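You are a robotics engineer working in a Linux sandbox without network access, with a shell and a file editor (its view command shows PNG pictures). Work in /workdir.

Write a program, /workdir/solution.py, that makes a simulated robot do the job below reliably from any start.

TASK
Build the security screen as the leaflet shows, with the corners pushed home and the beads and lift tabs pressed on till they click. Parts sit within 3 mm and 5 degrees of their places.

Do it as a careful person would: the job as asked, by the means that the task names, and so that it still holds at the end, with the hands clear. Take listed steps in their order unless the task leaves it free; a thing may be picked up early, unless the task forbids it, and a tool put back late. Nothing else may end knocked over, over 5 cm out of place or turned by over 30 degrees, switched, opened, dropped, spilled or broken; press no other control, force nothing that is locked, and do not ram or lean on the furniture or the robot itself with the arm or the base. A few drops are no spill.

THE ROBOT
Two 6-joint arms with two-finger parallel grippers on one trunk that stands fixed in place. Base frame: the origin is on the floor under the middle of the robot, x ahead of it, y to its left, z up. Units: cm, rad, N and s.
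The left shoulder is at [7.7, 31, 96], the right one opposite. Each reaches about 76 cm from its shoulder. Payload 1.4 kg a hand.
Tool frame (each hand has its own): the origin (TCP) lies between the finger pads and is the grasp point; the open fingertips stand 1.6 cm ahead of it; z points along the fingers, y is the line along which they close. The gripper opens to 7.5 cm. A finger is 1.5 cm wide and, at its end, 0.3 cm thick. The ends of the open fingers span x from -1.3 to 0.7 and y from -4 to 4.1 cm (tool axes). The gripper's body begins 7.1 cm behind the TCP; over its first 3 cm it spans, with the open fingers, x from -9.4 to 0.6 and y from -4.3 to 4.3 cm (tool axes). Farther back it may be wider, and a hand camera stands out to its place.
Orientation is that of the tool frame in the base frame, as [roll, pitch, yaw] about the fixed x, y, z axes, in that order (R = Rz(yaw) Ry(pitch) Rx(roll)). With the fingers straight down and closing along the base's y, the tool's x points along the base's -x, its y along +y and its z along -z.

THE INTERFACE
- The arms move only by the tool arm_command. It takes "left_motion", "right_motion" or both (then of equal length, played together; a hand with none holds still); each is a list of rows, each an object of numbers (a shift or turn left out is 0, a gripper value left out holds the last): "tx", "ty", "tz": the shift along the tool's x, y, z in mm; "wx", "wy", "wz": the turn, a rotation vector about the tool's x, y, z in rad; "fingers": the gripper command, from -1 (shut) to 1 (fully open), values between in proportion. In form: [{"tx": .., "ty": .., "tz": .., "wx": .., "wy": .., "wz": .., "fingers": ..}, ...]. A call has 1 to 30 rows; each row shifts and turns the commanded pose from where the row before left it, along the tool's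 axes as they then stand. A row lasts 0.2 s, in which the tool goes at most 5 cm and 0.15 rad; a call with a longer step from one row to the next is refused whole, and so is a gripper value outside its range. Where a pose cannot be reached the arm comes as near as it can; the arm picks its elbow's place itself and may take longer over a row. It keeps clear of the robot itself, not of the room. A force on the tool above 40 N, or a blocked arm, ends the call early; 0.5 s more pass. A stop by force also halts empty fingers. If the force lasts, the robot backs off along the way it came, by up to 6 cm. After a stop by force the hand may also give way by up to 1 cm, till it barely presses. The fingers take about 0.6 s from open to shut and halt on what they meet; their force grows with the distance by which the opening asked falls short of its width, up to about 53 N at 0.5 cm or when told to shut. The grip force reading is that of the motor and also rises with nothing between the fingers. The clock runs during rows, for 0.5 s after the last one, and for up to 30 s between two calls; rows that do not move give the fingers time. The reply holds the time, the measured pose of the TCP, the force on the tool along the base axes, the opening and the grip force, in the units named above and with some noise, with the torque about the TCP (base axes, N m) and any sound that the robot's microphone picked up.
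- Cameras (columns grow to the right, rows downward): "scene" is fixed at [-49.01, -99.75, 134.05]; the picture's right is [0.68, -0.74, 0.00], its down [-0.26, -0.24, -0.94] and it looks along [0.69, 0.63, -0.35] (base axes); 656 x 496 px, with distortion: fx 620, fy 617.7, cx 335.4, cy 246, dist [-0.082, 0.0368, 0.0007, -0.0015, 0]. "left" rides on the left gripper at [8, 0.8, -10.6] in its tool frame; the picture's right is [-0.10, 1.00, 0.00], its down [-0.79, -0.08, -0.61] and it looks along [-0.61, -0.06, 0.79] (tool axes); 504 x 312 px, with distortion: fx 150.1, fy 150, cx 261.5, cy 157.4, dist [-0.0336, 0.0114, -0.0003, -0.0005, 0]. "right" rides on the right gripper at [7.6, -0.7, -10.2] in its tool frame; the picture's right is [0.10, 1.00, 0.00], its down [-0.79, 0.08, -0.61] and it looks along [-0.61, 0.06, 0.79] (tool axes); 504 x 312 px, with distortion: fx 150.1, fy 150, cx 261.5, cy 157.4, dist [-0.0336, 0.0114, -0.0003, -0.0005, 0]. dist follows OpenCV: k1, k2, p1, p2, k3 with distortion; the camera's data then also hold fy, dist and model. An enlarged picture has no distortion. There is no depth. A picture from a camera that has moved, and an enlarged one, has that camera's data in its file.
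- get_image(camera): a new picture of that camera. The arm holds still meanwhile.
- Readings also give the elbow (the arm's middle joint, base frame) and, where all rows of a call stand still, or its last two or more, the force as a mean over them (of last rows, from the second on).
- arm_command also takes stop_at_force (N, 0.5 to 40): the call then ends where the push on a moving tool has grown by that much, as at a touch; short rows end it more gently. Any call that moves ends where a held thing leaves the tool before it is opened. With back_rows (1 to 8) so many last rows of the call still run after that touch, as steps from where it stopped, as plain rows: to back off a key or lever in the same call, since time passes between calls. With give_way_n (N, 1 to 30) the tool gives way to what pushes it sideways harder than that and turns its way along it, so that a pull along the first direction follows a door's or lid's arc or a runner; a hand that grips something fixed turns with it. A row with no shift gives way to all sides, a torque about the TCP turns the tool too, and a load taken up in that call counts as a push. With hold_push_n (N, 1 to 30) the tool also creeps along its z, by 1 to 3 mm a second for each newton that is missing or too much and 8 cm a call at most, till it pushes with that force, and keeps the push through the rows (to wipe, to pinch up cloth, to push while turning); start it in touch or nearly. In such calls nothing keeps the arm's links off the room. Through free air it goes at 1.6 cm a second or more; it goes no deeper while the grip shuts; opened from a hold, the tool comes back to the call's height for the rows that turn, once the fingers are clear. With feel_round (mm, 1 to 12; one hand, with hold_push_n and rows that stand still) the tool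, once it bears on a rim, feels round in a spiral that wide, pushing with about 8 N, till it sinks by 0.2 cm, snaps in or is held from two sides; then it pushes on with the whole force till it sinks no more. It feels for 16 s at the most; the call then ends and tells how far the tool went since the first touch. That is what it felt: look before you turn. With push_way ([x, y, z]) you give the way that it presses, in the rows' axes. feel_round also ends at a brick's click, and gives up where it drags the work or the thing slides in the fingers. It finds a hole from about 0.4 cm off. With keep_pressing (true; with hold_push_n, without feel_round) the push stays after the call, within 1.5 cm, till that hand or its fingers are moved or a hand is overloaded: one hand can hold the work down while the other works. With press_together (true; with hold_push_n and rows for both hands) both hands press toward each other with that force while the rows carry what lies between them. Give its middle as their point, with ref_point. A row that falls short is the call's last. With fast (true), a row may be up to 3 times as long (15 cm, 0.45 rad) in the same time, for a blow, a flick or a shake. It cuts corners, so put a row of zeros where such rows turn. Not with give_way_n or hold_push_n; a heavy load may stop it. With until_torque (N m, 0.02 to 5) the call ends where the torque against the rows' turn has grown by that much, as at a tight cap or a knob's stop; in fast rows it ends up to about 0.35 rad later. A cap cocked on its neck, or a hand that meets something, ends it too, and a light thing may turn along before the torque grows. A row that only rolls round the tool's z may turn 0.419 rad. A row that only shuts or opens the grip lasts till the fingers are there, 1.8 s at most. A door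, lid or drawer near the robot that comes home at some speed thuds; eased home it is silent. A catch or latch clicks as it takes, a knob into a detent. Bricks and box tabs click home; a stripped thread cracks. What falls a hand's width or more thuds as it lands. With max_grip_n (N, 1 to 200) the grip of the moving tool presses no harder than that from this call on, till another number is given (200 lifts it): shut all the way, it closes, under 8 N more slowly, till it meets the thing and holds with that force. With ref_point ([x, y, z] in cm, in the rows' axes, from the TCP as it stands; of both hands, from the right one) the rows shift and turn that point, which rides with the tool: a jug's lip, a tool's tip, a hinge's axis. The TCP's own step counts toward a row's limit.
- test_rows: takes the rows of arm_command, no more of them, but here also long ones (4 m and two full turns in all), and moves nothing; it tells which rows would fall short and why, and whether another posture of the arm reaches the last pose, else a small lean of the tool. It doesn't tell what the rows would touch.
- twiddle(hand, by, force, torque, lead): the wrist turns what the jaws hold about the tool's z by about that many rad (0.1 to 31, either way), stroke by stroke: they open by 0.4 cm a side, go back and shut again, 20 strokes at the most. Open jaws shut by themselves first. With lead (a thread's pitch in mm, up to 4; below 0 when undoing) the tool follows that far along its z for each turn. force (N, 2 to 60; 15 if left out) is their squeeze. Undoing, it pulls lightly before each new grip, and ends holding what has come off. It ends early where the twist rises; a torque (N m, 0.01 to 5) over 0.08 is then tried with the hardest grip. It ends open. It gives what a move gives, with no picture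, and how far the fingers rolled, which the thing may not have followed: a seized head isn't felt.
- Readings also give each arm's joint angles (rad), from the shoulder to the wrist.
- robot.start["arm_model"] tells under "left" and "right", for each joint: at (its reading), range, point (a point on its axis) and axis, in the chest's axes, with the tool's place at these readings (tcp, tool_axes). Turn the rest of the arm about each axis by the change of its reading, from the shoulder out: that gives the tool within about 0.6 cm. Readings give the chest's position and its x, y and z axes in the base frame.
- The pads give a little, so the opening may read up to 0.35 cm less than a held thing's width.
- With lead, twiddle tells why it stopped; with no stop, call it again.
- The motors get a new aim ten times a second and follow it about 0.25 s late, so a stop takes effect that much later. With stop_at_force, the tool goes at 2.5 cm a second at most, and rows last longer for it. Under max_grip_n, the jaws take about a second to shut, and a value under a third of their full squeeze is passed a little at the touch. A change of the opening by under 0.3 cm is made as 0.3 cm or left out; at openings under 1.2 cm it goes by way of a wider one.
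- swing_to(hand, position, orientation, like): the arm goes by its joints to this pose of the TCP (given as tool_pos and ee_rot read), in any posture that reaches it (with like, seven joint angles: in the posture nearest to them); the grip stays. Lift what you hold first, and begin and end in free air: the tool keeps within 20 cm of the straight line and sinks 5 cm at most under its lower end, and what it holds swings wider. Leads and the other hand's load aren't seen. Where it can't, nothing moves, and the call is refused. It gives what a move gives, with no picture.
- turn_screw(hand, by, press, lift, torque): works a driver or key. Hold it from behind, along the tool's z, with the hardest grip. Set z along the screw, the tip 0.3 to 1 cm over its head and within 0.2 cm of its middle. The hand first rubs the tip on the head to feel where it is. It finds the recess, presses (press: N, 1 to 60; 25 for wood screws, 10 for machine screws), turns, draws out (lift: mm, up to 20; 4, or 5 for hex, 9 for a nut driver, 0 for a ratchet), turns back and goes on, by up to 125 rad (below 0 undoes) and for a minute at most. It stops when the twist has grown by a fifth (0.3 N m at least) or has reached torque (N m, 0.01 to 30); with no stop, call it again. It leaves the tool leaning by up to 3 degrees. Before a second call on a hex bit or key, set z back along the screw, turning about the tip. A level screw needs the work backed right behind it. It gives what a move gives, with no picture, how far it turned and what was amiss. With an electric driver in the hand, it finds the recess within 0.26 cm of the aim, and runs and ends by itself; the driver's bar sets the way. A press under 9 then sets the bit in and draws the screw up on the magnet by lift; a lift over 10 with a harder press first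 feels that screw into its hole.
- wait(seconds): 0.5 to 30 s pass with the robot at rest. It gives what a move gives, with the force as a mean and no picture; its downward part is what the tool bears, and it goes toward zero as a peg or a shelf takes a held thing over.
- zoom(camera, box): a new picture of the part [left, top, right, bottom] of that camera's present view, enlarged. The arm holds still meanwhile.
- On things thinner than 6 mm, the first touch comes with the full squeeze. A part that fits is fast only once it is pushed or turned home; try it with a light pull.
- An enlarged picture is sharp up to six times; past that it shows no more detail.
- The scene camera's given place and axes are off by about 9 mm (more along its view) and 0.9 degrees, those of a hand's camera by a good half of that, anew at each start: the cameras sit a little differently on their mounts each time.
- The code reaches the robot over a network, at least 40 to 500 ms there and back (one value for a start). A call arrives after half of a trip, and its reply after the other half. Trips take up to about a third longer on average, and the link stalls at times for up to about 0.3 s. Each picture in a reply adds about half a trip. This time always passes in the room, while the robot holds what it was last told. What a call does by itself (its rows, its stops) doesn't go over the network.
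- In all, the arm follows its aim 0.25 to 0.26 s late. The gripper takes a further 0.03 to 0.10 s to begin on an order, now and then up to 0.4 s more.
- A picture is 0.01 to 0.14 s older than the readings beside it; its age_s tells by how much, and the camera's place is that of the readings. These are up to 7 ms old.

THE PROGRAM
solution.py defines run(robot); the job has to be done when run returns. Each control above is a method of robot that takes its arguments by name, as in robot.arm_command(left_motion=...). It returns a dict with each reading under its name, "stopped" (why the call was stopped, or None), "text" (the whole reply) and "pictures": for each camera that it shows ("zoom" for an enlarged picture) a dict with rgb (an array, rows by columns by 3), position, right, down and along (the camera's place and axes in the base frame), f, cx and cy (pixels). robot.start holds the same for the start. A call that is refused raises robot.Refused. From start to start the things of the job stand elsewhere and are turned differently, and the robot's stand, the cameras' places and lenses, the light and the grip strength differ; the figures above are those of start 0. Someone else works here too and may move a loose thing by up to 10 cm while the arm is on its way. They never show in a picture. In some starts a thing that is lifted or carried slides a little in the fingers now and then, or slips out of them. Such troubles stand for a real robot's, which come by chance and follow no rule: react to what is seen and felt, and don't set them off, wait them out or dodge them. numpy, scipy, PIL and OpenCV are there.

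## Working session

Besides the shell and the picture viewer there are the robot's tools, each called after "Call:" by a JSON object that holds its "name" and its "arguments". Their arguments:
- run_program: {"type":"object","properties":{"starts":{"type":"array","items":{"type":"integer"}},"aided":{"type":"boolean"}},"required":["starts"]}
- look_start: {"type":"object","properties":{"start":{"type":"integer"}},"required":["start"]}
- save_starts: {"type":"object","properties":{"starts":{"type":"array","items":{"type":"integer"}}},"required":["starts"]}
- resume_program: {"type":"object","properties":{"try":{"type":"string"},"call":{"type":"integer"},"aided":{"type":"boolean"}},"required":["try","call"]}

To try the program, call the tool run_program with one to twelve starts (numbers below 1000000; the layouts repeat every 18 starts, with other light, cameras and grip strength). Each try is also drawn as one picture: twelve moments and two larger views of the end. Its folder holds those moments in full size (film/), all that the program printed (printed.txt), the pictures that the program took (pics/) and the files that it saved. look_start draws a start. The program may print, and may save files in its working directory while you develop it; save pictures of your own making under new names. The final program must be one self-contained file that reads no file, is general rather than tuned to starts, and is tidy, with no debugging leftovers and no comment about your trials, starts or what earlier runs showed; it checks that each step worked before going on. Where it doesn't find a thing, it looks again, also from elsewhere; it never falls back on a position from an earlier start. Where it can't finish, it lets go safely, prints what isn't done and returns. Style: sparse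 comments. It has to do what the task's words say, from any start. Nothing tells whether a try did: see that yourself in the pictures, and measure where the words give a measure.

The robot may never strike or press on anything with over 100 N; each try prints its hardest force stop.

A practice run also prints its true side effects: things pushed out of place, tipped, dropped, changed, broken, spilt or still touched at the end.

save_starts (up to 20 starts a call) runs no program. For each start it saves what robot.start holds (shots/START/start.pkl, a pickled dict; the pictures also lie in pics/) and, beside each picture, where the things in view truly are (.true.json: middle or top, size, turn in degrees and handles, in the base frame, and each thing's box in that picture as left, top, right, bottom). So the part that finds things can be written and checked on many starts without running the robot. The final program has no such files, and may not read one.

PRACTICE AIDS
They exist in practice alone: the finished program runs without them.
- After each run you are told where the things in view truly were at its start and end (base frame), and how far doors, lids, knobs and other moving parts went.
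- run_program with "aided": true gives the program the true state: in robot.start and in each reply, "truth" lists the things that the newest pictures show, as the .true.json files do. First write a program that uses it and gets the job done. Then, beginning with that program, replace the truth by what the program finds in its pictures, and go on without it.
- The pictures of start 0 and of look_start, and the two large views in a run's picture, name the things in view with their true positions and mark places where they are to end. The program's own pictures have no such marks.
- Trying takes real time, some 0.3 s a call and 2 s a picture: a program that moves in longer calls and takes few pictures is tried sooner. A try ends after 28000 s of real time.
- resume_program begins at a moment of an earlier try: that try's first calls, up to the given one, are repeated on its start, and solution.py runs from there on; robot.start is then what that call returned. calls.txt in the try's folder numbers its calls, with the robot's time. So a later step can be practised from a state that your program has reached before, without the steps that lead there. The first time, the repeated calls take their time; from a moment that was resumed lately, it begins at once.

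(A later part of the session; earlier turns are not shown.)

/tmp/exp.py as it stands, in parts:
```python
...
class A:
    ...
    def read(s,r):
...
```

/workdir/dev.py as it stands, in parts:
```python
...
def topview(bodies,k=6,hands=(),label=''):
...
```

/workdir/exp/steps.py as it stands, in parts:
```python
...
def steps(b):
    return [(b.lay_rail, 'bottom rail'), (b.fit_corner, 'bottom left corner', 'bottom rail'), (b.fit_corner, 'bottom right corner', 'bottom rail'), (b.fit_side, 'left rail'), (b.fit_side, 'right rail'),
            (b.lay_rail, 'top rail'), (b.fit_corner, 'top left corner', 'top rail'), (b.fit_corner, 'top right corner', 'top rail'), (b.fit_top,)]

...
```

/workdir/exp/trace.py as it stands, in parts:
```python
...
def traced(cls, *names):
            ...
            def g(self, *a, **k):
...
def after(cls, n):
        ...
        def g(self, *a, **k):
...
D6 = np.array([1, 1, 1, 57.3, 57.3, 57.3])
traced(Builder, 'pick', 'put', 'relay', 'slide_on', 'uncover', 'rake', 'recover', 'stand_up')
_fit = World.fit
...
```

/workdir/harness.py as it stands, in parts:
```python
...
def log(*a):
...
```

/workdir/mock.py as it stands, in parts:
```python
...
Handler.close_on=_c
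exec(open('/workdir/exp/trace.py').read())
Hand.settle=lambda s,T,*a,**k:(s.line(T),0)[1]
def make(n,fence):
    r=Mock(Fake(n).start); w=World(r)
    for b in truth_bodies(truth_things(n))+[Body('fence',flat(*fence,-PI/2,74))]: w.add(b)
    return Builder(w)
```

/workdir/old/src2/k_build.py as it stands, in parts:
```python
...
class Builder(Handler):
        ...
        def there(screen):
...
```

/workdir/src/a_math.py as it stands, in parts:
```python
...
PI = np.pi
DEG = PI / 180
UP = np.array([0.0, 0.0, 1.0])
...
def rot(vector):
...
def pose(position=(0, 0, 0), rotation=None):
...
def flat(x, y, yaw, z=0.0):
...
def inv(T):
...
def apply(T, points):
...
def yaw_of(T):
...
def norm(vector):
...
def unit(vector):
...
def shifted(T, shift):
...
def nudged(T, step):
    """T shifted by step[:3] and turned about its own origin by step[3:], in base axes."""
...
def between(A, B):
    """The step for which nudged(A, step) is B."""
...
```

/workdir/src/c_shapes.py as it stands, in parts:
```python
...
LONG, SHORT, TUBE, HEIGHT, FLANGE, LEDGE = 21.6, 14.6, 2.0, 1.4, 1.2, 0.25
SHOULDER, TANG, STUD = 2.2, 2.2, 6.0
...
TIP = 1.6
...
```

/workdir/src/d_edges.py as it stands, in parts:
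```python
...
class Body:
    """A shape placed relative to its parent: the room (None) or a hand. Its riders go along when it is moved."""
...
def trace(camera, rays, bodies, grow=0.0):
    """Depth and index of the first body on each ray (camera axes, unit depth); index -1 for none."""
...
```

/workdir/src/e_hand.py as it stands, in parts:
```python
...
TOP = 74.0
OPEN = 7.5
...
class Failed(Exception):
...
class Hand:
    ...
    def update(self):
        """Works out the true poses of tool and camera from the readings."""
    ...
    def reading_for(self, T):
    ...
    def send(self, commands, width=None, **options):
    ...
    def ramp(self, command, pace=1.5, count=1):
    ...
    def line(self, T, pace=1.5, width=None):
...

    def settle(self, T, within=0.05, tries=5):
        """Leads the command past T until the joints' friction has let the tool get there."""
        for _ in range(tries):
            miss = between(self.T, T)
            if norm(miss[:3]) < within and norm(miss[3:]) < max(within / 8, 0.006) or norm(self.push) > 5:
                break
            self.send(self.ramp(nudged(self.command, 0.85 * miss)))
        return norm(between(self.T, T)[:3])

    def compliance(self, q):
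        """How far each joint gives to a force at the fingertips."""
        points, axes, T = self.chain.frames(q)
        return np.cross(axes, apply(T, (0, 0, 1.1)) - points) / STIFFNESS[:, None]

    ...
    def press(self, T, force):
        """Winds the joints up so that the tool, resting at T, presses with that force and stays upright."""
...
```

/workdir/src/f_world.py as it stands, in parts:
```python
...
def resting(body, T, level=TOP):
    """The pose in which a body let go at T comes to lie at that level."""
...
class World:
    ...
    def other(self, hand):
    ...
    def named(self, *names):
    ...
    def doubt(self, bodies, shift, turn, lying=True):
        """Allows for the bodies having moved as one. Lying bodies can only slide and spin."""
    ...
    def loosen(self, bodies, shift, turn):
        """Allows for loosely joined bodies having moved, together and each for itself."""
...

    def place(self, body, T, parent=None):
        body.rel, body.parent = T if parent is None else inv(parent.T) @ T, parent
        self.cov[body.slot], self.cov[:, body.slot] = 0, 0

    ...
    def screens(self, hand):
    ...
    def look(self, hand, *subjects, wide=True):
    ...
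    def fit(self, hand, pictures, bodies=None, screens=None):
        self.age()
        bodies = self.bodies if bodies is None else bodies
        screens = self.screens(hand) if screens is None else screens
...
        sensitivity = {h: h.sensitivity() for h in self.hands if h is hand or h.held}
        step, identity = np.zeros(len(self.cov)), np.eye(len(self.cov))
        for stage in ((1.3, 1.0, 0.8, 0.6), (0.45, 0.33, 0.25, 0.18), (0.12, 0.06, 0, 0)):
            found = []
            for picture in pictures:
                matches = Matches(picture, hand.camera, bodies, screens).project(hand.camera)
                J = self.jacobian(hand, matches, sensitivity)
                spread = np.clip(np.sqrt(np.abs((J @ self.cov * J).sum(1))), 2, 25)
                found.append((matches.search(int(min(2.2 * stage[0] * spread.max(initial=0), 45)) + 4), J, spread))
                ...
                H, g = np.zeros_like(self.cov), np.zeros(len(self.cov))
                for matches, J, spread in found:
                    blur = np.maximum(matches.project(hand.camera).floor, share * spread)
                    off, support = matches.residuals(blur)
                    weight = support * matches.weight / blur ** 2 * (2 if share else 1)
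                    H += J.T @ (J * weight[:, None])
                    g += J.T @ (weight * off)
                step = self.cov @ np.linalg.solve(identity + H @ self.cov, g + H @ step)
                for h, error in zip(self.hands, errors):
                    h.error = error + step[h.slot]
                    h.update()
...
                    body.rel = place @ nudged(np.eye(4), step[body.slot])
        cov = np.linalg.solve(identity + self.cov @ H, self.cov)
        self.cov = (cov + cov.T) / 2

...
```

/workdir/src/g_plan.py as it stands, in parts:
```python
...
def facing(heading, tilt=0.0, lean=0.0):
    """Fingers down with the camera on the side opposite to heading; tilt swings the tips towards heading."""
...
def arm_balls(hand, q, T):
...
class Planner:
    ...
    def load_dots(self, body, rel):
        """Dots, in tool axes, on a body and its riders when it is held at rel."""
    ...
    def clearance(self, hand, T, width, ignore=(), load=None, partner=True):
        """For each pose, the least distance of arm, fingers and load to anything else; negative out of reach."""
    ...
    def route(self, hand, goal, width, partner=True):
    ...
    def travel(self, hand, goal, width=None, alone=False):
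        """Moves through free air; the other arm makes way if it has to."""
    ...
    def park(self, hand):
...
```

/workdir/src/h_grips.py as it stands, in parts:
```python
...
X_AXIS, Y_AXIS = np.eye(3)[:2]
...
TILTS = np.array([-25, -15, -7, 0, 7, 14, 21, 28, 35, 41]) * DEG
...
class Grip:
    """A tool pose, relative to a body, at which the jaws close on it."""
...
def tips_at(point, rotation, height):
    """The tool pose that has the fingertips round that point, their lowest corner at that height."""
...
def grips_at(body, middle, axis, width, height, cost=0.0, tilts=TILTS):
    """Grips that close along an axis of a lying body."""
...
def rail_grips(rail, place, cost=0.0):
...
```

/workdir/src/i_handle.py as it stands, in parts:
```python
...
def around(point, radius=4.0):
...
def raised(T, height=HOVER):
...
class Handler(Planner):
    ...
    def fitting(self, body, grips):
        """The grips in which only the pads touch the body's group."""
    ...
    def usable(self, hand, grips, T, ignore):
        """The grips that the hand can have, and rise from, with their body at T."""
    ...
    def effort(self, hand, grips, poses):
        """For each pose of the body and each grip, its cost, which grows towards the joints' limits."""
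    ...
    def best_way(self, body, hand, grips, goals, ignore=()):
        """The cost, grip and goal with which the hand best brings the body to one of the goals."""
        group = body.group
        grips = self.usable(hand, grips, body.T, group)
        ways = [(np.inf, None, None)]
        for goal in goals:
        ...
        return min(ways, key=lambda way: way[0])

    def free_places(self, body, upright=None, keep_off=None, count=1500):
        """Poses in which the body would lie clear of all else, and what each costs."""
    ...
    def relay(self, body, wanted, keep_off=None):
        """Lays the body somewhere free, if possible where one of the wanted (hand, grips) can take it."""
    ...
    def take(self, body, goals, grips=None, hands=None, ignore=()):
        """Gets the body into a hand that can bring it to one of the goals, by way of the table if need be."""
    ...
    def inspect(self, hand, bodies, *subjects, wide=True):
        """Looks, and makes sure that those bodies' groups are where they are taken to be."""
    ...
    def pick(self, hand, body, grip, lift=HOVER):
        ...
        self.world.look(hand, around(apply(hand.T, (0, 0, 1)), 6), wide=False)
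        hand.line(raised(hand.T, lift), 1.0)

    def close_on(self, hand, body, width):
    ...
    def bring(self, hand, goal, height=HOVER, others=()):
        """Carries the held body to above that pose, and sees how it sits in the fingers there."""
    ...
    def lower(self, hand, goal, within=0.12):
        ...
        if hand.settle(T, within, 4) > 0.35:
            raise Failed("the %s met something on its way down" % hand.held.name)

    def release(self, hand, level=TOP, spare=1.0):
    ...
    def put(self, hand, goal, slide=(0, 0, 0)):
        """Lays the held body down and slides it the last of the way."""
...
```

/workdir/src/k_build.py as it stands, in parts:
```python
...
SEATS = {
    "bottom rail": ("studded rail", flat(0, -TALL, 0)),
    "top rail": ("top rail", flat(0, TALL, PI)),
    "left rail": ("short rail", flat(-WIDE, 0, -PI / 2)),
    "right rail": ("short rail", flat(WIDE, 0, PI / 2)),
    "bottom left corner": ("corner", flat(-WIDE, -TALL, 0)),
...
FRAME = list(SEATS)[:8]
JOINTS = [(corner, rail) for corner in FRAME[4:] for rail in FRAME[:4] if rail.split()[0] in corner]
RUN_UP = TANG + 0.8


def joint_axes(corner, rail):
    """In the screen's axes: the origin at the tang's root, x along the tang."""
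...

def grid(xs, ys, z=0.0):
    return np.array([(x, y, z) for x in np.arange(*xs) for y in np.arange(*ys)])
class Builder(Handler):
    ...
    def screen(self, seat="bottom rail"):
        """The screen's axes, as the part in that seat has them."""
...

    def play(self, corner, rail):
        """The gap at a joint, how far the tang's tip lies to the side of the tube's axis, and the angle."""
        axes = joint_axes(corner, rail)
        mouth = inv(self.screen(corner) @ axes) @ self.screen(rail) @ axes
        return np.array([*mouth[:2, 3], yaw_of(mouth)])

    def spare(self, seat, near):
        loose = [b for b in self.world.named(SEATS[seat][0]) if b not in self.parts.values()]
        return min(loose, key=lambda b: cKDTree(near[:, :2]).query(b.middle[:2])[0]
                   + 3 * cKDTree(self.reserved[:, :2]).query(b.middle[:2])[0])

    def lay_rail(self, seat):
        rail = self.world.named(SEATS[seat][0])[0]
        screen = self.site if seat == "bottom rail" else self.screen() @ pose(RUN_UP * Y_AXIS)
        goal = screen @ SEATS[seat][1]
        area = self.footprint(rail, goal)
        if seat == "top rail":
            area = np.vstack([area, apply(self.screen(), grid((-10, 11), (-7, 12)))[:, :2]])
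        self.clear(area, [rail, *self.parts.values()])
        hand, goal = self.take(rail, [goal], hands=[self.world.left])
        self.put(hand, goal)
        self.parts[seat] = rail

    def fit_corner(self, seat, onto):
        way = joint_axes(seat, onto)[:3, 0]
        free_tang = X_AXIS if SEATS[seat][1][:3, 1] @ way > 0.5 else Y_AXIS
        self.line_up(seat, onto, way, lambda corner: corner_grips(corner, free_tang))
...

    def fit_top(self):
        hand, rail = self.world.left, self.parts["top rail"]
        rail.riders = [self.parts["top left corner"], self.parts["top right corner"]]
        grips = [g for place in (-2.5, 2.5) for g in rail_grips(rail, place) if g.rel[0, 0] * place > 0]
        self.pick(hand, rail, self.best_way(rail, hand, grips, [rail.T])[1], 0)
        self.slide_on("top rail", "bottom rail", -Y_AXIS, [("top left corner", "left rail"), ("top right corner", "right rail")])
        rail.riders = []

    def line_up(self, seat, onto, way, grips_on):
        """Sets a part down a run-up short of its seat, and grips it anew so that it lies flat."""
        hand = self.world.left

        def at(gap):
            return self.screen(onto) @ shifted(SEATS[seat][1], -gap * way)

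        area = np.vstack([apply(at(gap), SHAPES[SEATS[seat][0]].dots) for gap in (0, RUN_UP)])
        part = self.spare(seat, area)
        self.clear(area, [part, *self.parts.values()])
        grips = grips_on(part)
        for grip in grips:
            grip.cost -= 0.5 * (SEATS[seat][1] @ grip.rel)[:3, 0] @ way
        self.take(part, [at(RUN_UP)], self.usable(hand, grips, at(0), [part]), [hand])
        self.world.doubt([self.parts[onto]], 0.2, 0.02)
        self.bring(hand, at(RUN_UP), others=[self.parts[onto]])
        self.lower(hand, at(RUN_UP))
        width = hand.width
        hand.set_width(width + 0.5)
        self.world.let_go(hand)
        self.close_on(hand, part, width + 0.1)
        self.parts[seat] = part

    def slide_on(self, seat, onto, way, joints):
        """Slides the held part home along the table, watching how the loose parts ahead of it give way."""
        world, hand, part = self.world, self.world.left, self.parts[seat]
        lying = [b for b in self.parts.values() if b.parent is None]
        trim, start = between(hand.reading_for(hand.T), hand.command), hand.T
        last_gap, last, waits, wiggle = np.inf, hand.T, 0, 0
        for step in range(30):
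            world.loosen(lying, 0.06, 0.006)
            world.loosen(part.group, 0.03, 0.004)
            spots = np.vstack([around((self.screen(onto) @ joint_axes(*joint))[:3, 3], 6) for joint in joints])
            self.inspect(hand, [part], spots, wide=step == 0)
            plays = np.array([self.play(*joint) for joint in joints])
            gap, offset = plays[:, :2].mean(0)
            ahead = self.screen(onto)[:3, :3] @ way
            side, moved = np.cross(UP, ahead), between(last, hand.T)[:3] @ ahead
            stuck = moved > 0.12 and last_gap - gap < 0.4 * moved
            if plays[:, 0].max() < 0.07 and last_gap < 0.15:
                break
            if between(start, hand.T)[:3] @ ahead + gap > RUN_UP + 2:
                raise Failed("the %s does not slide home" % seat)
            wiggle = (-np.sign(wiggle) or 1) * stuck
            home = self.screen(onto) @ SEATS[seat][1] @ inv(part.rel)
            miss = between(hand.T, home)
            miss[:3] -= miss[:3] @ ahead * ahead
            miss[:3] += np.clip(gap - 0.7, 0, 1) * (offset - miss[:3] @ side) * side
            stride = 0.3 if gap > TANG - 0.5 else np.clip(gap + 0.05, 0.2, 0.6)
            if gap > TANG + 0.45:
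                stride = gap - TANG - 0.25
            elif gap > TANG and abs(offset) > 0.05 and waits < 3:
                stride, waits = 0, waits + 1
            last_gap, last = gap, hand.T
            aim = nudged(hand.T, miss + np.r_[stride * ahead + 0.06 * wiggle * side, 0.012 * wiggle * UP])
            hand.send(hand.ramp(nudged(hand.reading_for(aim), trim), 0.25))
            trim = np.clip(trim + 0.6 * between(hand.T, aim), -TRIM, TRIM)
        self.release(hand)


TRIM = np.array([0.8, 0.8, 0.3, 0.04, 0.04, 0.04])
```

View /workdir/v/a.png

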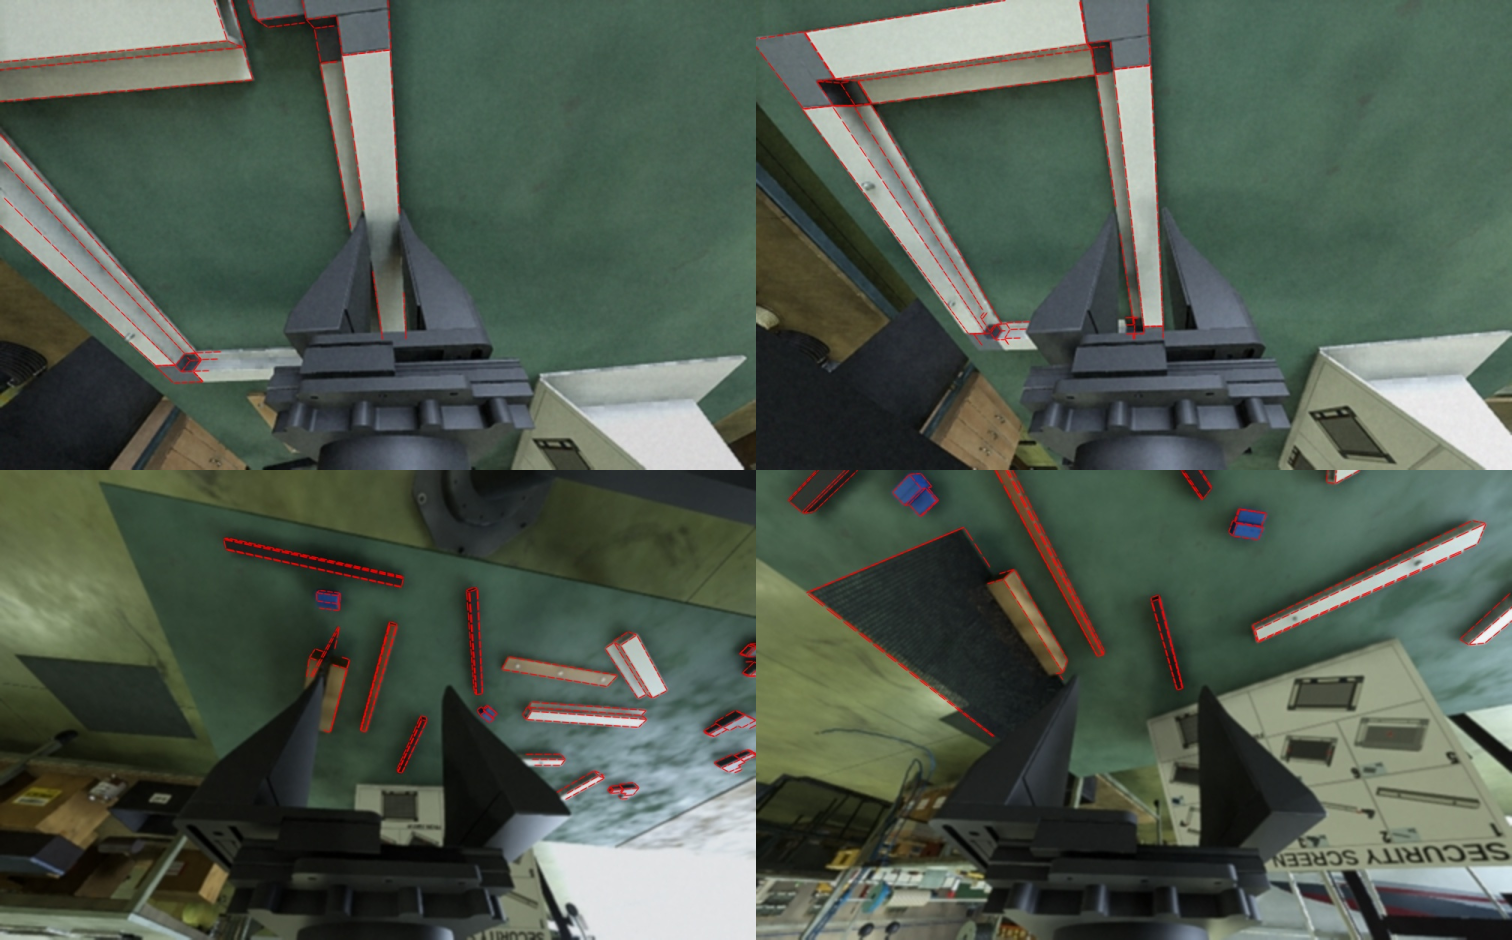

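```bash
cd /workdir
python - <<'EOF'
def sub(f, a, b):
    s=open(f).read(); assert a in s,(f,a); open(f,'w').write(s.replace(a,b,1))
f='src/e_hand.py'
s=open(f).read()
a=s.index('    def settle('); b=s.index('    def compliance')
s=s[:a]+'''    def settle(self, T, within=0.05, tries=5, at=(0, 0, 0)):
        """Leads the command past T until the joints' friction has let that point of the tool get there."""
        point = pose(at)
        for _ in range(tries):
            miss = between(self.T @ point, T @ point)
            if norm(miss[:3]) < within and norm(miss[3:]) < max(within / 8, 0.006) or norm(self.push) > 5:
                break
            self.send(self.ramp(nudged(self.command @ point, 0.85 * miss) @ inv(point)))
        return norm(between(self.T @ point, T @ point)[:3])

'''+s[b:]
open(f,'w').write(s)
f='src/f_world.py'
sub(f,'    def place(self, body','''    def tie(self, bodies, measure, wanted, spread):
        """Takes in that a measure of those bodies' poses has the wanted values, within that spread."""
        value = measure()
        J = np.zeros((len(value), len(self.cov)))
        for body in bodies:
            kept = body.rel
            for index, step in enumerate(1e-4 * np.eye(6), body.slot.start):
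                body.rel = kept @ nudged(np.eye(4), step)
                J[:, index] = (measure() - value) / 1e-4
            body.rel = kept
        gain = self.cov @ J.T @ np.linalg.inv(J @ self.cov @ J.T + np.diag(spread) ** 2)
        self.cov -= gain @ J @ self.cov
        self.correct(self.state(), gain @ (wanted - value))

    def state(self):
        return [h.error for h in self.hands], [b.rel for b in self.bodies]

    def correct(self, state, step):
        for hand, error in zip(self.hands, state[0]):
            hand.error = error + step[hand.slot]
            hand.update()
        for body, place in zip(self.bodies, state[1]):
            body.rel = place @ nudged(np.eye(4), step[body.slot])

    def place(self, body''')
sub(f,"        errors, places = [h.error for h in self.hands], [b.rel for b in self.bodies]\n","        state = self.state()\n")
sub(f,'''                for h, error in zip(self.hands, errors):
                    h.error = error + step[h.slot]
                    h.update()
                for body, place in zip(self.bodies, places):
                    body.rel = place @ nudged(np.eye(4), step[body.slot])
''','''                self.correct(state, step)
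''')
f='src/g_plan.py'
s=open(f).read()
s+='''
    def vantage(self, hand, points, avoid=(), shun=()):
        """Moves to where the camera has a clear view of those points, away from the shunned camera places."""
        world, points = self.world, np.array(points)
        centre, lens = points.mean(0), inv(hand.T) @ hand.camera
        bearing = np.arctan2(*(centre - hand.chain.base)[1::-1])
        blinds = world.named("mesh", "leaflet") + world.screens(hand)[2:4] + world.screens(hand)[5:]
        choices = []
        for turn, slant, distance, aside in itertools.product(
                (0, -0.5, 0.5, -1.1, 1.1, -1.6, 1.6), (0.1, 0.35, 0.6, 0.85), (19, 24, 30, 38, 48), (0.15, 0.35)):
            R = facing(bearing + turn, slant - aside)
            eye = centre - distance * facing(bearing + turn, slant)[:, 2]
            T = pose(eye - R @ lens[:3, 3], R)
            local = apply(inv(T @ lens), points)
            rays = local / np.maximum(local[:, 2:], 1)
            seen = (abs(rays[:, 0]) < 1.3) & (rays[:, 1] > -0.95) & (rays[:, 1] < -0.08 + 1.2 * (abs(rays[:, 0]) - 0.45).clip(0))
            cost = 0.012 * distance + 0.3 * slant ** 2 + 0.05 * abs(turn) + sum(norm(eye - place) < 12 for place in shun)
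            choices.append((cost - 2 * seen.mean(), cost, T, rays, local[:, 2], seen))
        load = self.load_dots(hand.held, hand.held.rel) if hand.held else None
        poses = np.array([choice[2] for choice in choices])
        free = (self.clearance(hand, poses, OPEN, load=load, partner=bool(world.other(hand).held)) > 2) & (poses[:, 2, 3] > TOP + 6)
        for ball in avoid:
            balls = arm_balls(hand, hand.joints(poses)[0], poses)
            free &= (norm(balls[..., :3] - ball[:3]) - balls[..., 3]).min(1) > ball[3] + 4
        best = sorted((choice for choice, fine in zip(choices, free) if fine), key=lambda choice: choice[0])[:40]
        best.sort(key=lambda c: c[1] - 2 * (c[5] & (trace(c[2] @ lens, c[3], blinds) > c[4] - 1)).mean())
        for choice in best[:4]:
            if self.route(hand, choice[2], OPEN, bool(world.other(hand).held)) is not None:
                return self.travel(hand, choice[2], None if hand.held else OPEN)
        raise Failed("the %s camera gets no view" % hand.side)
'''
open(f,'w').write(s)
f='src/k_build.py'
s=open(f).read()
a=s.index('    def play(self'); b=s.index('    def spare(')
s=s[:a]+'''    def play(self, corner, rail):
        """The gap at a joint, how far the tube's mouth lies to the side of the tang's axis, and the angle."""
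        axes = joint_axes(corner, rail)
        mouth = inv(self.screen(corner) @ axes) @ self.screen(rail) @ axes
        return np.array([*mouth[:2, 3], yaw_of(mouth)])

    def unsettle(self, shift, turn):
        """Allows for the frame's parts having slid, as far as their joints let them."""
        plays = {joint: self.play(*joint) for joint in JOINTS if set(joint) <= set(self.parts)}
        self.world.loosen([b for b in self.parts.values() if b.parent is None], shift, turn)
        for joint, (gap, _, angle) in plays.items():
            if gap < TANG - 0.5:
                self.world.tie([self.parts[seat] for seat in joint], lambda: self.play(*joint),
                               (max(gap, 0), 0, 0.7 * angle), (1.5 * shift, 0.04, 0.025))

    def outline(self, seats):
        return np.vstack([around(self.parts[seat].middle, 3.5) for seat in seats])

    def view_frame(self, shift=0.2):
        """Measures all that is built, from above."""
        hand, corners = self.world.left, [seat for seat in FRAME[4:] if seat in self.parts]
        self.vantage(hand, self.outline(corners))
        self.unsettle(shift, shift / 12)
        self.inspect(hand, list(self.parts.values()), *[self.outline([seat]) for seat in corners])

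'''+s[b:]
a=s.index('    def fit_top(self'); b=s.index('    def line_up(')
s=s[:a]+'''    def fit_top(self):
        """Swings the side rails until their mouths are as far apart as the tangs, and slides the top on."""
        hand, joints = self.world.left, [("top left corner", "left rail"), ("top right corner", "right rail")]
        for _ in range(4):
            self.view_frame()
            plays = np.array([self.play(*joint) for joint in joints])
            offsets = plays[:, 1] + (0.06, -0.06)
            if abs(offsets[0] - offsets[1]) < 0.13 or plays[:, 0].max() < TANG - 0.3:
                break
            worse = np.argmax(abs(offsets))
            seat = joints[worse][1]
            rail, mouth = self.parts[seat], SEATS[seat][1][1, 0]
            pivot = rail.T @ pose(-mouth * (SHORT / 2 - 1) * X_AXIS)
            turn = np.clip((offsets[worse] - np.clip(offsets[1 - worse], -0.15, 0.15)) / (SHORT - 1), -0.035, 0.035)
            self.seize(rail, rail_grips(rail, 4.5 * mouth))
            goal = pivot @ flat(0, 0, turn) @ pose(mouth * (SHORT / 2 - 1) * X_AXIS) @ inv(rail.rel)
            hand.settle(goal, 0.05, 4)
            self.release(hand)
        self.push_in("top rail")

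    def seize(self, part, grips):
        """Grips a part of the frame where it lies."""
        grip = self.best_way(part, self.world.left, grips, [part.T], list(self.parts.values()))[1]
        if not grip:
            raise Failed("the %s can't be gripped where it lies" % part.name)
        self.pick(self.world.left, part, grip, 0)

    def push_in(self, seat):
        """Pushes a rail, with its two corners, towards the opposite one."""
        rail, joints = self.parts[seat], joints_across(seat)
        bead = self.parts.get(seat.replace("rail", "bead"))
        rail.riders = [self.parts[corner] for corner, _ in joints] + [bead] * bool(bead)
        try:
            self.seize(rail, grips_at(rail, (0, 0.58, 0), Y_AXIS, TUBE + 1.15, 0.65) if bead
                       else grips_at(rail, (0, 0, 0), Y_AXIS, TUBE, 0.65 if "mesh" in self.parts else 0.45))
            self.vantage(self.world.right, self.outline(FRAME[4:]))
            self.slide_on(seat, OPPOSITE[seat], SEATS[seat][1][:3, 1], joints)
        finally:
            rail.riders = []

    def square_up(self):
        for _ in range(6):
            self.view_frame()
            faults = {seat: max(self.play(*joint)[0] for joint in joints_across(seat)) for seat in FRAME[:4]}
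            skew = (inv(self.screen()) @ self.parts["top rail"].T)[0, 3]
            faults["top rail"] = max(faults["top rail"], 0.7 * abs(skew))
            worst = max(faults, key=faults.get)
            if faults[worst] < 0.09:
                return
            self.push_in(worst)
        raise Failed("the frame does not close")

'''+s[b:]
s=s.replace('''def grid(xs''','''def joints_across(rail):
    """The joints between a rail's two corners and the rails that run across it."""
    return [(corner, other) for corner, other in JOINTS if other != rail and (corner, rail) in JOINTS]


def grid(xs''').replace('RUN_UP = TANG + 0.8\n','''OPPOSITE = {seat: FRAME[index ^ 1] for index, seat in enumerate(FRAME[:4])}
RUN_UP = TANG + 0.8
TRIM = np.array([0.8, 0.8, 0.3, 0.04, 0.04, 0.04])
''')
a=s.index('    def slide_on(')
s=s[:a]+'''    def slide_on(self, seat, onto, way, joints):
        """Slides the held part home along the table, watching how the loose parts ahead of it give way."""
        world, hand, part = self.world, self.world.left, self.parts[seat]
        trim, start = between(hand.reading_for(hand.T), hand.command), hand.T
        last_gaps, last, waits, wiggle = np.inf, hand.T, 0, 0
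        across = np.array([joint_axes(*joint)[:3, 3] @ np.cross(UP, way) for joint in joints])
        for step in range(30):
            self.unsettle(0.06, 0.006)
            world.loosen(part.group, 0.03, 0.004)
            if len(joints) > 1:
                world.look(world.right, self.outline(FRAME[4:]), self.outline(FRAME[5:7]), wide=step == 0)
            spots = np.vstack([around((self.screen(onto) @ joint_axes(*joint))[:3, 3], 6) for joint in joints])
            self.inspect(hand, [part], spots, wide=step == 0)
            plays = np.array([self.play(*joint) for joint in joints])
            gaps, (gap, offset) = plays[:, 0], plays[:, :2].mean(0)
            ahead = self.screen(onto)[:3, :3] @ way
            side, moved = np.cross(UP, ahead), between(last, hand.T)[:3] @ ahead
            miss = between(hand.T, self.screen(onto) @ SEATS[seat][1] @ inv(part.rel))
            closed = gaps.max() < (0.08 if np.max(last_gaps) < 0.15 else 0.035)
            if closed and (len(joints) == 1 or abs(miss[:3] @ side) < 0.07):
                break
            if step == 0:
                allowed = gap + 1.5
            if between(start, hand.T)[:3] @ ahead + gap > allowed:
                raise Failed("the %s does not slide home" % seat)
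            miss[:3] -= miss[:3] @ ahead * ahead
            miss[:3] += np.clip(gap - 0.7, 0, 1) * (offset - miss[:3] @ side) * side
            if len(joints) > 1:
                miss[5] = 0.5 * (miss[5] - np.diff(gaps)[0] / np.diff(across)[0])
            stride = 0 if closed else 0.3 if gap > TANG - 0.5 else np.clip(gap + 0.08, 0.15, 0.6)
            if gaps.min() > TANG + 0.45:
                stride = gaps.min() - TANG - 0.25
            elif gaps.min() > TANG and abs(offset) > 0.07 and waits < 3:
                stride, waits = 0, waits + 1
            stuck = moved > 0.08 and gap < TANG + 0.2 and ((last_gaps - gaps < 0.4 * moved) & (gaps > 0.1)).any()
            wiggle = (-np.sign(wiggle) or 1) * stuck
            last_gaps, last = gaps, hand.T
            aim = nudged(hand.T, miss + np.r_[stride * ahead + 0.08 * wiggle * side, 0.012 * wiggle * UP * (len(joints) == 1)])
            hand.send(hand.ramp(nudged(hand.reading_for(aim), trim), 0.25))
            trim = np.clip(trim + 0.6 * between(hand.T, aim), -TRIM, TRIM)
        self.release(hand)
'''
open(f,'w').write(s)
f='src/i_handle.py'
sub(f,"grips = self.usable(hand, grips, body.T, group)\n        ways","grips = self.usable(hand, grips, body.T, group + list(ignore))\n        ways")
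sub(f,"        hand.line(raised(hand.T, lift), 1.0)\n","        if lift:\n            hand.line(raised(hand.T, lift), 1.0)\n")
EOF
cat > src/l_mesh.py <<'EOF'


# ---------------------------------------------------------------- the mesh

MESH_LONG, MESH_SHORT, MESH_THICK = 11.85, 8.35, 0.2
FLIPS = [pose((0, 0, 0.1)) @ pose(rotation=rot(PI * axis)) @ pose((0, 0, -0.1)) for axis in np.vstack([np.zeros(3), np.eye(3)])]


def mesh_grips():
    """Grips on the faces at the short edge at +x, the fingers slanting in from the +y side."""
    grips = []
    for slant, y, side in itertools.product(np.arange(0, 76, 12.5) * DEG, (6.6, 4, 1), (-1, 1)):
        inward = -np.array([np.cos(slant), np.sin(slant), 0])
        R = np.c_[np.cross(side * UP, inward), side * UP, inward]
        grips.append(Grip(pose((MESH_LONG - 1.9, y, 0.1) - TIP * inward, R), MESH_THICK, 0.1 * y + slant))
        grips[-1].opening = 3.0
    return grips


def sloping(screen, slope, short=0.0, height=0.0):
    """The mesh with its left edge over its seat and its right edge raised."""
    return screen @ pose((short - MESH_LONG, 0, LEDGE + height), rot((0, -slope, 0))) @ pose((MESH_LONG, 0, 0))


def backed(T, distance):
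    return T @ pose((0, 0, -distance))


class MeshLayer(Builder):
    def mesh_plan(self, mesh):
        """The grip and the least slope with which the right hand gets the mesh from the stand into the frame."""
        hand, plans = self.world.right, []
        for grip in self.fitting(mesh, mesh_grips()):
            T = mesh.T @ grip.rel
            if self.clearance(hand, [backed(T, 4.5), T, raised(T, 5)], grip.opening, [mesh], partner=False).min() < 1:
                continue
            for slope in np.arange(11, 34, 2) * DEG:
                poses = [sloping(self.screen(), slope, *where) @ grip.rel for where in ((0, 0), (3.5, 0), (0.5, 4))]
                if self.clearance(hand, poses, OPEN, [mesh], partner=False).min() > 0.6:
                    room = hand.joints([T, backed(T, 4.5), *poses])[1].min()
                    plans.append((grip.cost + 12 * slope + 0.2 / room, grip, slope))
                    break
        if not plans:
            raise Failed("no grip brings the mesh into the frame")
        return min(plans, key=lambda plan: plan[0])[1:]

    def take_mesh(self, mesh):
        world, hand = self.world, self.world.right
        outward = unit((mesh.middle - hand.chain.base) * [1, 1, 0])
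        world.place(mesh, max((mesh.T @ flip for flip in FLIPS), key=lambda T: T[2, 1] - T[:3, 0] @ outward))
        grip, slope = self.mesh_plan(mesh)
        self.travel(hand, backed(mesh.T @ grip.rel, 4.5), grip.opening)
        world.doubt([mesh], 0.25, 0.02, lying=False)
        self.inspect(hand, [mesh], around(apply(mesh.T @ grip.rel, (0, 0, 1)), 5))
        T = mesh.T @ grip.rel
        hand.line(backed(T, 3.2))
        hand.line(T, 1.0)
        if hand.settle(T, 0.08, 4) > 0.35:
            raise Failed("the fingers met something at the mesh")
        self.close_on(hand, mesh, MESH_THICK)
        hand.send(hand.ramp(shifted(hand.command, 5 * mesh.T[:3, 1]), 0.6))
        return slope

    def lay_mesh(self):
        world, hand, helper = self.world, self.world.right, self.world.left
        mesh = world.named("mesh")[0]
        slope = self.take_mesh(mesh)

        def tool(short, height):
            return sloping(self.screen("left rail"), slope, short, height) @ inv(mesh.rel)

        self.travel(hand, tool(0.6, 4))
        self.vantage(helper, np.vstack([self.outline(FRAME[4:]), mesh.points]))
        world.doubt([mesh], 0.3, 0.03, lying=False)
        for short, height, within in ((0.6, 1.8, 0.1), (0.6, 1.5, 0.05), (0.5, 0.4, 0.08), (0.0, 0.05, 0.07)):
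            self.watch_mesh(mesh)
            edge = apply(mesh.rel, (-MESH_LONG, 0, 0))
            hand.send(hand.ramp(nudged(hand.command, between(hand.T, tool(short, height))), 0.5))
            if hand.settle(tool(short, height), within, 4, edge) > 0.4:
                raise Failed("the mesh met something on its way down")
        self.watch_mesh(mesh)
        spot = self.touch(helper, apply(mesh.T, (1.3 - MESH_LONG, 0, MESH_THICK)), [mesh])
        helper.press(spot, -2.5 * UP)
        away = self.screen()[:3, 0]
        for width in (2, 4, 6, OPEN):
            hand.send([hand.command], width)
        drop = min(1.5, self.clearance(hand, [hand.T, shifted(hand.T, 3 * away)], OPEN, [mesh]).min() - 0.4)
        hand.send(hand.ramp(raised(hand.command, -drop), 0.4))
        hand.send(hand.ramp(shifted(hand.command, 3.5 * away), 0.3))
        hand.held, self.parts["mesh"] = None, mesh
        world.place(mesh, self.screen("left rail") @ SEATS["mesh"][1])
        helper.line(raised(spot))
        hand.line(raised(hand.T, 4))
        self.park(hand)
        world.doubt([mesh], 0.15, 0.015, lying=False)

    def watch_mesh(self, mesh):
        self.world.doubt([mesh], 0.05, 0.006, lying=False)
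        self.unsettle(0.04, 0.004)
        self.inspect(self.world.left, [mesh], self.outline(FRAME[4:5]), self.outline(FRAME[7:]))

    def touch(self, hand, point, ignore, width=0.3):
        """Brings the fingertips down to just above a point; gives the pose in which they rest on it."""
        headings = yaw_of(self.screen()) + np.arange(4) * PI / 2
        poses = np.array([tips_at(point, facing(heading, tilt), point[2] - TOP) for heading in headings for tilt in TILTS[2:8]])
        free = np.minimum(*[self.clearance(hand, raised(poses, z), width, ignore, partner=bool(self.world.other(hand).held))
                            for z in (0, 2.5)])
        cost = 0.12 / hand.joints(poses)[1].clip(0.01) + 8 * (1 + poses[:, 2, 2]) - 0.2 * poses[:, :3, 0] @ hand.T[:3, 0]
        if free.max() < 0.05:
            raise Failed("the fingertips don't reach the place to press")
        T = poses[np.argmin(np.where(free >= 0.05, cost, np.inf))]
        self.travel(hand, raised(T, 2.5), width)
        self.world.look(hand, around(point, 5), wide=False)
        hand.line(raised(T, 0.3), 0.8)
        hand.settle(raised(T, 0.15), 0.08, 3)
        return T
EOF
cat > src/m_trim.py <<'EOF'


# ---------------------------------------------------------------- beads and tabs

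class Fitter(MeshLayer):
    def seat_of(self, seat):
        """The pose of a bead's or tab's seat, as the rail that takes it has it."""
        return self.screen("bottom rail" if "tab" in seat else seat.replace("bead", "rail")) @ SEATS[seat][1]

    def set_down(self, hand, seat, turn, heights, inset=0.0):
        """Lowers the held part to those heights over its seat, looking before each."""
        part = hand.held
        for height in heights:
            T = raised(self.seat_of(seat) @ flat(0, inset, turn), height) @ inv(part.rel)
            hand.send(hand.ramp(nudged(hand.command, between(hand.T, T)), 0.5))
            if hand.settle(T, 0.05, 4) > 0.3:
                raise Failed("the %s met something on its way down" % seat)
            self.world.doubt([part], 0.03, 0.003, lying=False)
            self.unsettle(0.03, 0.002)
            self.inspect(hand, [part], around(part.middle, 4), wide="bead" in seat)

    def lay_bead(self, seat):
        hand, goal = self.world.left, self.seat_of(seat)
        bead = self.spare(seat, goal[None, :3, 3])
        grips = [g for place in (0, -2, 2) for g in grips_at(bead, (place, 0, 0), Y_AXIS, 1.1, 0.62, 0.1 * place ** 2)]
        _, goal = self.take(bead, [raised(goal, 0.6) @ flat(0, 0, turn) for turn in (0, PI)], grips, [hand])
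        self.bring(hand, goal, 2.8)
        self.set_down(hand, seat, yaw_of(inv(self.seat_of(seat)) @ goal).round(1) and PI, (1.25, 1.15, 0.5), 0.05)
        self.release(hand, TOP + LEDGE + MESH_THICK, 0.6)
        self.parts[seat] = bead

    def press_on(self, seat, places):
        """Presses on top of a part, at one place after the other, until it clicks."""
        hand, part = self.world.left, self.parts[seat]
        clicks = hand.clicks
        for place in places:
            T = self.touch(hand, apply(part.T, (place, 0, part.shape.points[:, 2].max())), list(self.parts.values()))
            trim = between(hand.reading_for(hand.T), hand.command) * [1, 1, 0, 1, 1, 1]
            for force in (2, 6, 10, 14, 18, 22, 26):
                hand.press(nudged(T, trim), -force * UP)
                trim += 0.5 * between(hand.T, T) * [1, 1, 0, 1, 1, 1]
                if hand.clicks > clicks:
                    break
            hand.press(hand.T, -0.5 * UP)
            hand.line(raised(T, 3))
            if hand.clicks > clicks:
                return
        raise Failed("the %s did not click" % seat)

    def stand_up(self, tab):
        """Turns a tab that lies on its side far enough for it to fall on its foot."""
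        axis = unit(np.cross(tab.T[:3, 2], UP))
        base = nudged(tab.T, np.r_[0, 0, 0, 62 * DEG * axis])
        base[2, 3] += TOP + 0.03 - apply(base, tab.shape.points)[:, 2].min()
        grips = [g for z in (0.6, 0.8) for height in (0.2, 0.4) for g in grips_at(tab, (0, 0, z), X_AXIS, 2.8, height, height)]
        poses, cost = self.free_places(tab, base)
        onward = self.effort(self.world.left, tab_grips(), [resting(tab, T) for T in poses]).min(1).clip(max=8)
        choices = []
        for hand in self.world.hands:
            now = self.usable(hand, self.fitting(tab, grips), tab.T, [tab])
            if now:
                total = cost + onward + (self.effort(hand, now, poses) + self.effort(hand, now, tab.T)).min(1)
                choices += [(total[i], i, hand, now) for i in np.argsort(total)[:40] if total[i] < np.inf]
        for _, i, hand, now in sorted(choices, key=lambda choice: choice[0]):
            grip = self.best_way(tab, hand, now, [poses[i]])[1]
            if grip:
                self.pick(hand, tab, grip)
                return self.put(hand, poses[i])
        turning = [g for g in grips if -0.45 < (base @ g.rel)[2, 0] * -1 < 0.68]
        self.relay(tab, [(hand, turning) for hand in self.world.hands])

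    def lay_tab(self, seat):
        hand, goal = self.world.left, self.seat_of(seat)
        tab = self.spare(seat, goal[None, :3, 3])
        for _ in range(3):
            if tab.T[2, 2] < 0.9:
                self.stand_up(tab)
        _, goal = self.take(tab, [goal @ flat(0, 0, turn) for turn in (0, PI)], tab_grips(), [hand])
        self.bring(hand, goal, 2.8)
        self.set_down(hand, seat, yaw_of(inv(self.seat_of(seat)) @ goal).round(1) and PI, (0.9, 0.7, 0.25))
        self.release(hand, TOP + HEIGHT, 0.6)
        self.parts[seat] = tab


def tab_grips():
    tab = Body("tab", pose(TOP * UP))
    return grips_at(tab, (0, 0, 0), X_AXIS, 2.8, 0.5) + grips_at(tab, (0, 0, 0), Y_AXIS, 1.6, 0.5)
EOF
cat > /tmp/m.py <<'EOF'
exec(open('/workdir/mock.py').read()); exec(open('/workdir/exp/steps.py').read())
b=make(4,(35.31,1.98))
for f,*a in steps(b):
    log('==',f.__name__,a, 'cpu %.1f'%time.process_time())
    try: f(*a)
    except Failed as e: log('FAILED',e)
cv2.imwrite('/workdir/v/a.png',topview(b.world.bodies))
EOF
python - <<'EOF'
f='/workdir/exp/steps.py'; s=open(f).read()
s=s.replace("(b.fit_top,)]","""(b.fit_top,), (b.square_up,), (b.lay_mesh,), (b.square_up,),
            *[x for s in ('left', 'right', 'bottom', 'top') for x in ((b.lay_bead, s + ' bead'), (b.press_on, s + ' bead', (0, -6, 6)))],
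            *[x for s in ('left', 'right') for x in ((b.lay_tab, s + ' tab'), (b.press_on, s + ' tab', (0,)))], (b.square_up,)]""")
open(f,'w').write(s)
f='/workdir/exp/trace.py'; s=open(f).read()
s=s.replace("traced(Builder, 'pick'","traced(Fitter, 'vantage', 'touch', 'push_in', 'pick'")
s+='''@after(MeshLayer, 'mesh_plan')
def _(self, r, mesh): log('   mesh plan', r[0].rel[:3, 3], r[0].rel[:3, 2], r[0].rel[:3, 0], 'slope', r[1] / DEG)
'''
open(f,'w').write(s)
EOF
sed -i 's/return Builder(w)/return Fitter(w)/' mock.py
time python /tmp/m.py | grep -v "slide plays\|agree\|  press " | cut -c1-150 | sed -n '/fit_top/,$p'
```

```text
[193 306] == fit_top [] cpu 4.2
[193 306] vantage left ..
[194 311] push_in top rail
[194 311] pick left <top rail [51.8 31. ]> grip(w2.0 c0.0 at [-0.  0.  2.] tilt 0) 0
[199 320] vantage right ..
[200 325] slide_on top rail bottom rail [-0. -1.  0.] [[top right corner,right rail],[top left corner,left rail]]
[209 337] == square_up [] cpu 4.8
[209 337] vantage left ..
[210 343] == lay_mesh [] cpu 5.0
[210 343] FAILED no grip brings the mesh into the frame
[210 343] == square_up [] cpu 5.0
[210 343] vantage left ..
[211 344] == lay_bead ['left bead'] cpu 5.1
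[211 344] pick left <short bead [ 33.7 -13.2]> grip(w1.1 c0.0 at [0.  0.  2.2] tilt 0)
[227 376] == press_on ['left bead', (0, -6, 6)] cpu 5.5
[227 376] touch left [39.89 42.32 75.65] [..9]
[239 389] touch left [45.89 42.32 75.65] [..9]
[251 403] touch left [33.89 42.32 75.65] [..9]
[263 417] FAILED the left bead did not click
[263 417] == lay_bead ['right bead'] cpu 5.7
[263 417] relay <short bead [ 57.  -17.7]> [[left,[..29]],[left,[..29]]] ..
[263 417] pick right <short bead [ 57.  -17.7]> grip(w1.1 c0.1 at [-0.3  0.   1.9] tilt 14)
[269 427] put right T([ 33.9 -14.4  74. ] yaw -13)
[274 435] pick left <short bead [ 33.9 -14.4]> grip(w1.1 c0.1 at [-0.3  0.   2.3] tilt 14)
[290 463] == press_on ['right bead', (0, -6, 6)] cpu 6.1
[290 463] touch left [39.88 19.62 75.65] [..10]
[302 477] touch left [33.88 19.62 75.65] [..10]
[314 490] touch left [45.88 19.62 75.65] [..10]
[326 505] FAILED the right bead did not click
[326 505] == lay_bead ['bottom bead'] cpu 6.3
[326 505] relay <brown bead [ 42.9 -27.2]> [[left,[..59]],[left,[..59]]] ..
[326 505] pick right <brown bead [ 42.9 -27.2]> grip(w1.1 c0.0 at [0.  0.  1.8] tilt 0)
[332 517] put right T([ 35.3 -17.8  74. ] yaw -26)
[337 524] pick left <brown bead [ 35.3 -17.8]> grip(w1.1 c0.3 at [-0.4  0.   2.3] tilt 21)
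[353 551] == press_on ['bottom bead', (0, -6, 6)] cpu 6.9
[353 551] touch left [32.04 30.97 75.65] [..11]
[365 565] touch left [32.03 24.97 75.65] [..11]
[377 578] touch left [32.04 36.97 75.65] [..11]
[389 592] FAILED the bottom bead did not click
[389 592] == lay_bead ['top bead'] cpu 7.1
[389 592] relay <black bead [ 26.6 -36.9]> [[left,[..60]],[left,[..60]]] ..
[389 592] pick right <black bead [ 26.6 -36.9]> grip(w1.1 c0.0 at [-0.1  0.   1.9] tilt -7)
[395 601] put right T([ 29.1 -15.   74. ] yaw -91)
[401 614] pick left <black bead [ 29.1 -15. ]> grip(w1.1 c0.1 at [-0.3  0.   2.3] tilt 14)
[418 649] == press_on ['top bead', (0, -6, 6)] cpu 8.1
[418 649] touch left [47.74 30.97 75.65] [..12]
[430 664] touch left [47.73 24.97 75.65] [..12]
[442 679] touch left [47.74 36.97 75.65] [..12]
[454 694] FAILED the top bead did not click
[454 694] == lay_tab ['left tab'] cpu 8.3
[454 694] stand_up <tab [45.1 -5.9]>
[454 694] pick right <tab [45.1 -5.9]> grip(w2.8 c0.7 at [0.  1.1 1.2] tilt -62)
[460 705] put right T([49.8 -0.2 74.4] yaw -164)
[465 715] pick left <tab [49.6  0.2]> grip(w1.6 c0.1 at [ 0.3 -0.   2.2] tilt 14)
[481 742] == press_on ['left tab', (0,)] cpu 8.8
[481 742] touch left [30.39 36.97 77.4 ] [..13]
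[493 755] FAILED the left tab did not click
[493 755] == lay_tab ['right tab'] cpu 8.9
[493 755] stand_up <tab [ 30.5 -35.6]>
[493 755] relay <tab [ 30.5 -35.6]> [[left,[..8]],[right,[..8]]]
[493 755] uncover <tab [ 30.5 -35.6]> [..20]
[493 755] FAILED the tab can't be gripped where it lies
[493 755] == press_on ['right tab', (0,)] cpu 9.1Traceback (most recent call last):
  File "/tmp/m.py", line 5, in <module>
    try: f(*a)
         ~^^^^
  File "/workdir/src/m_trim.py", line 34, in press_on
    hand, part = self.world.left, self.parts[seat]
                                  ~~~~~~~~~~^^^^^^
KeyError: 'right tab'

real	0m6.952s
user	0m9.088s
sys	0m0.165s
```

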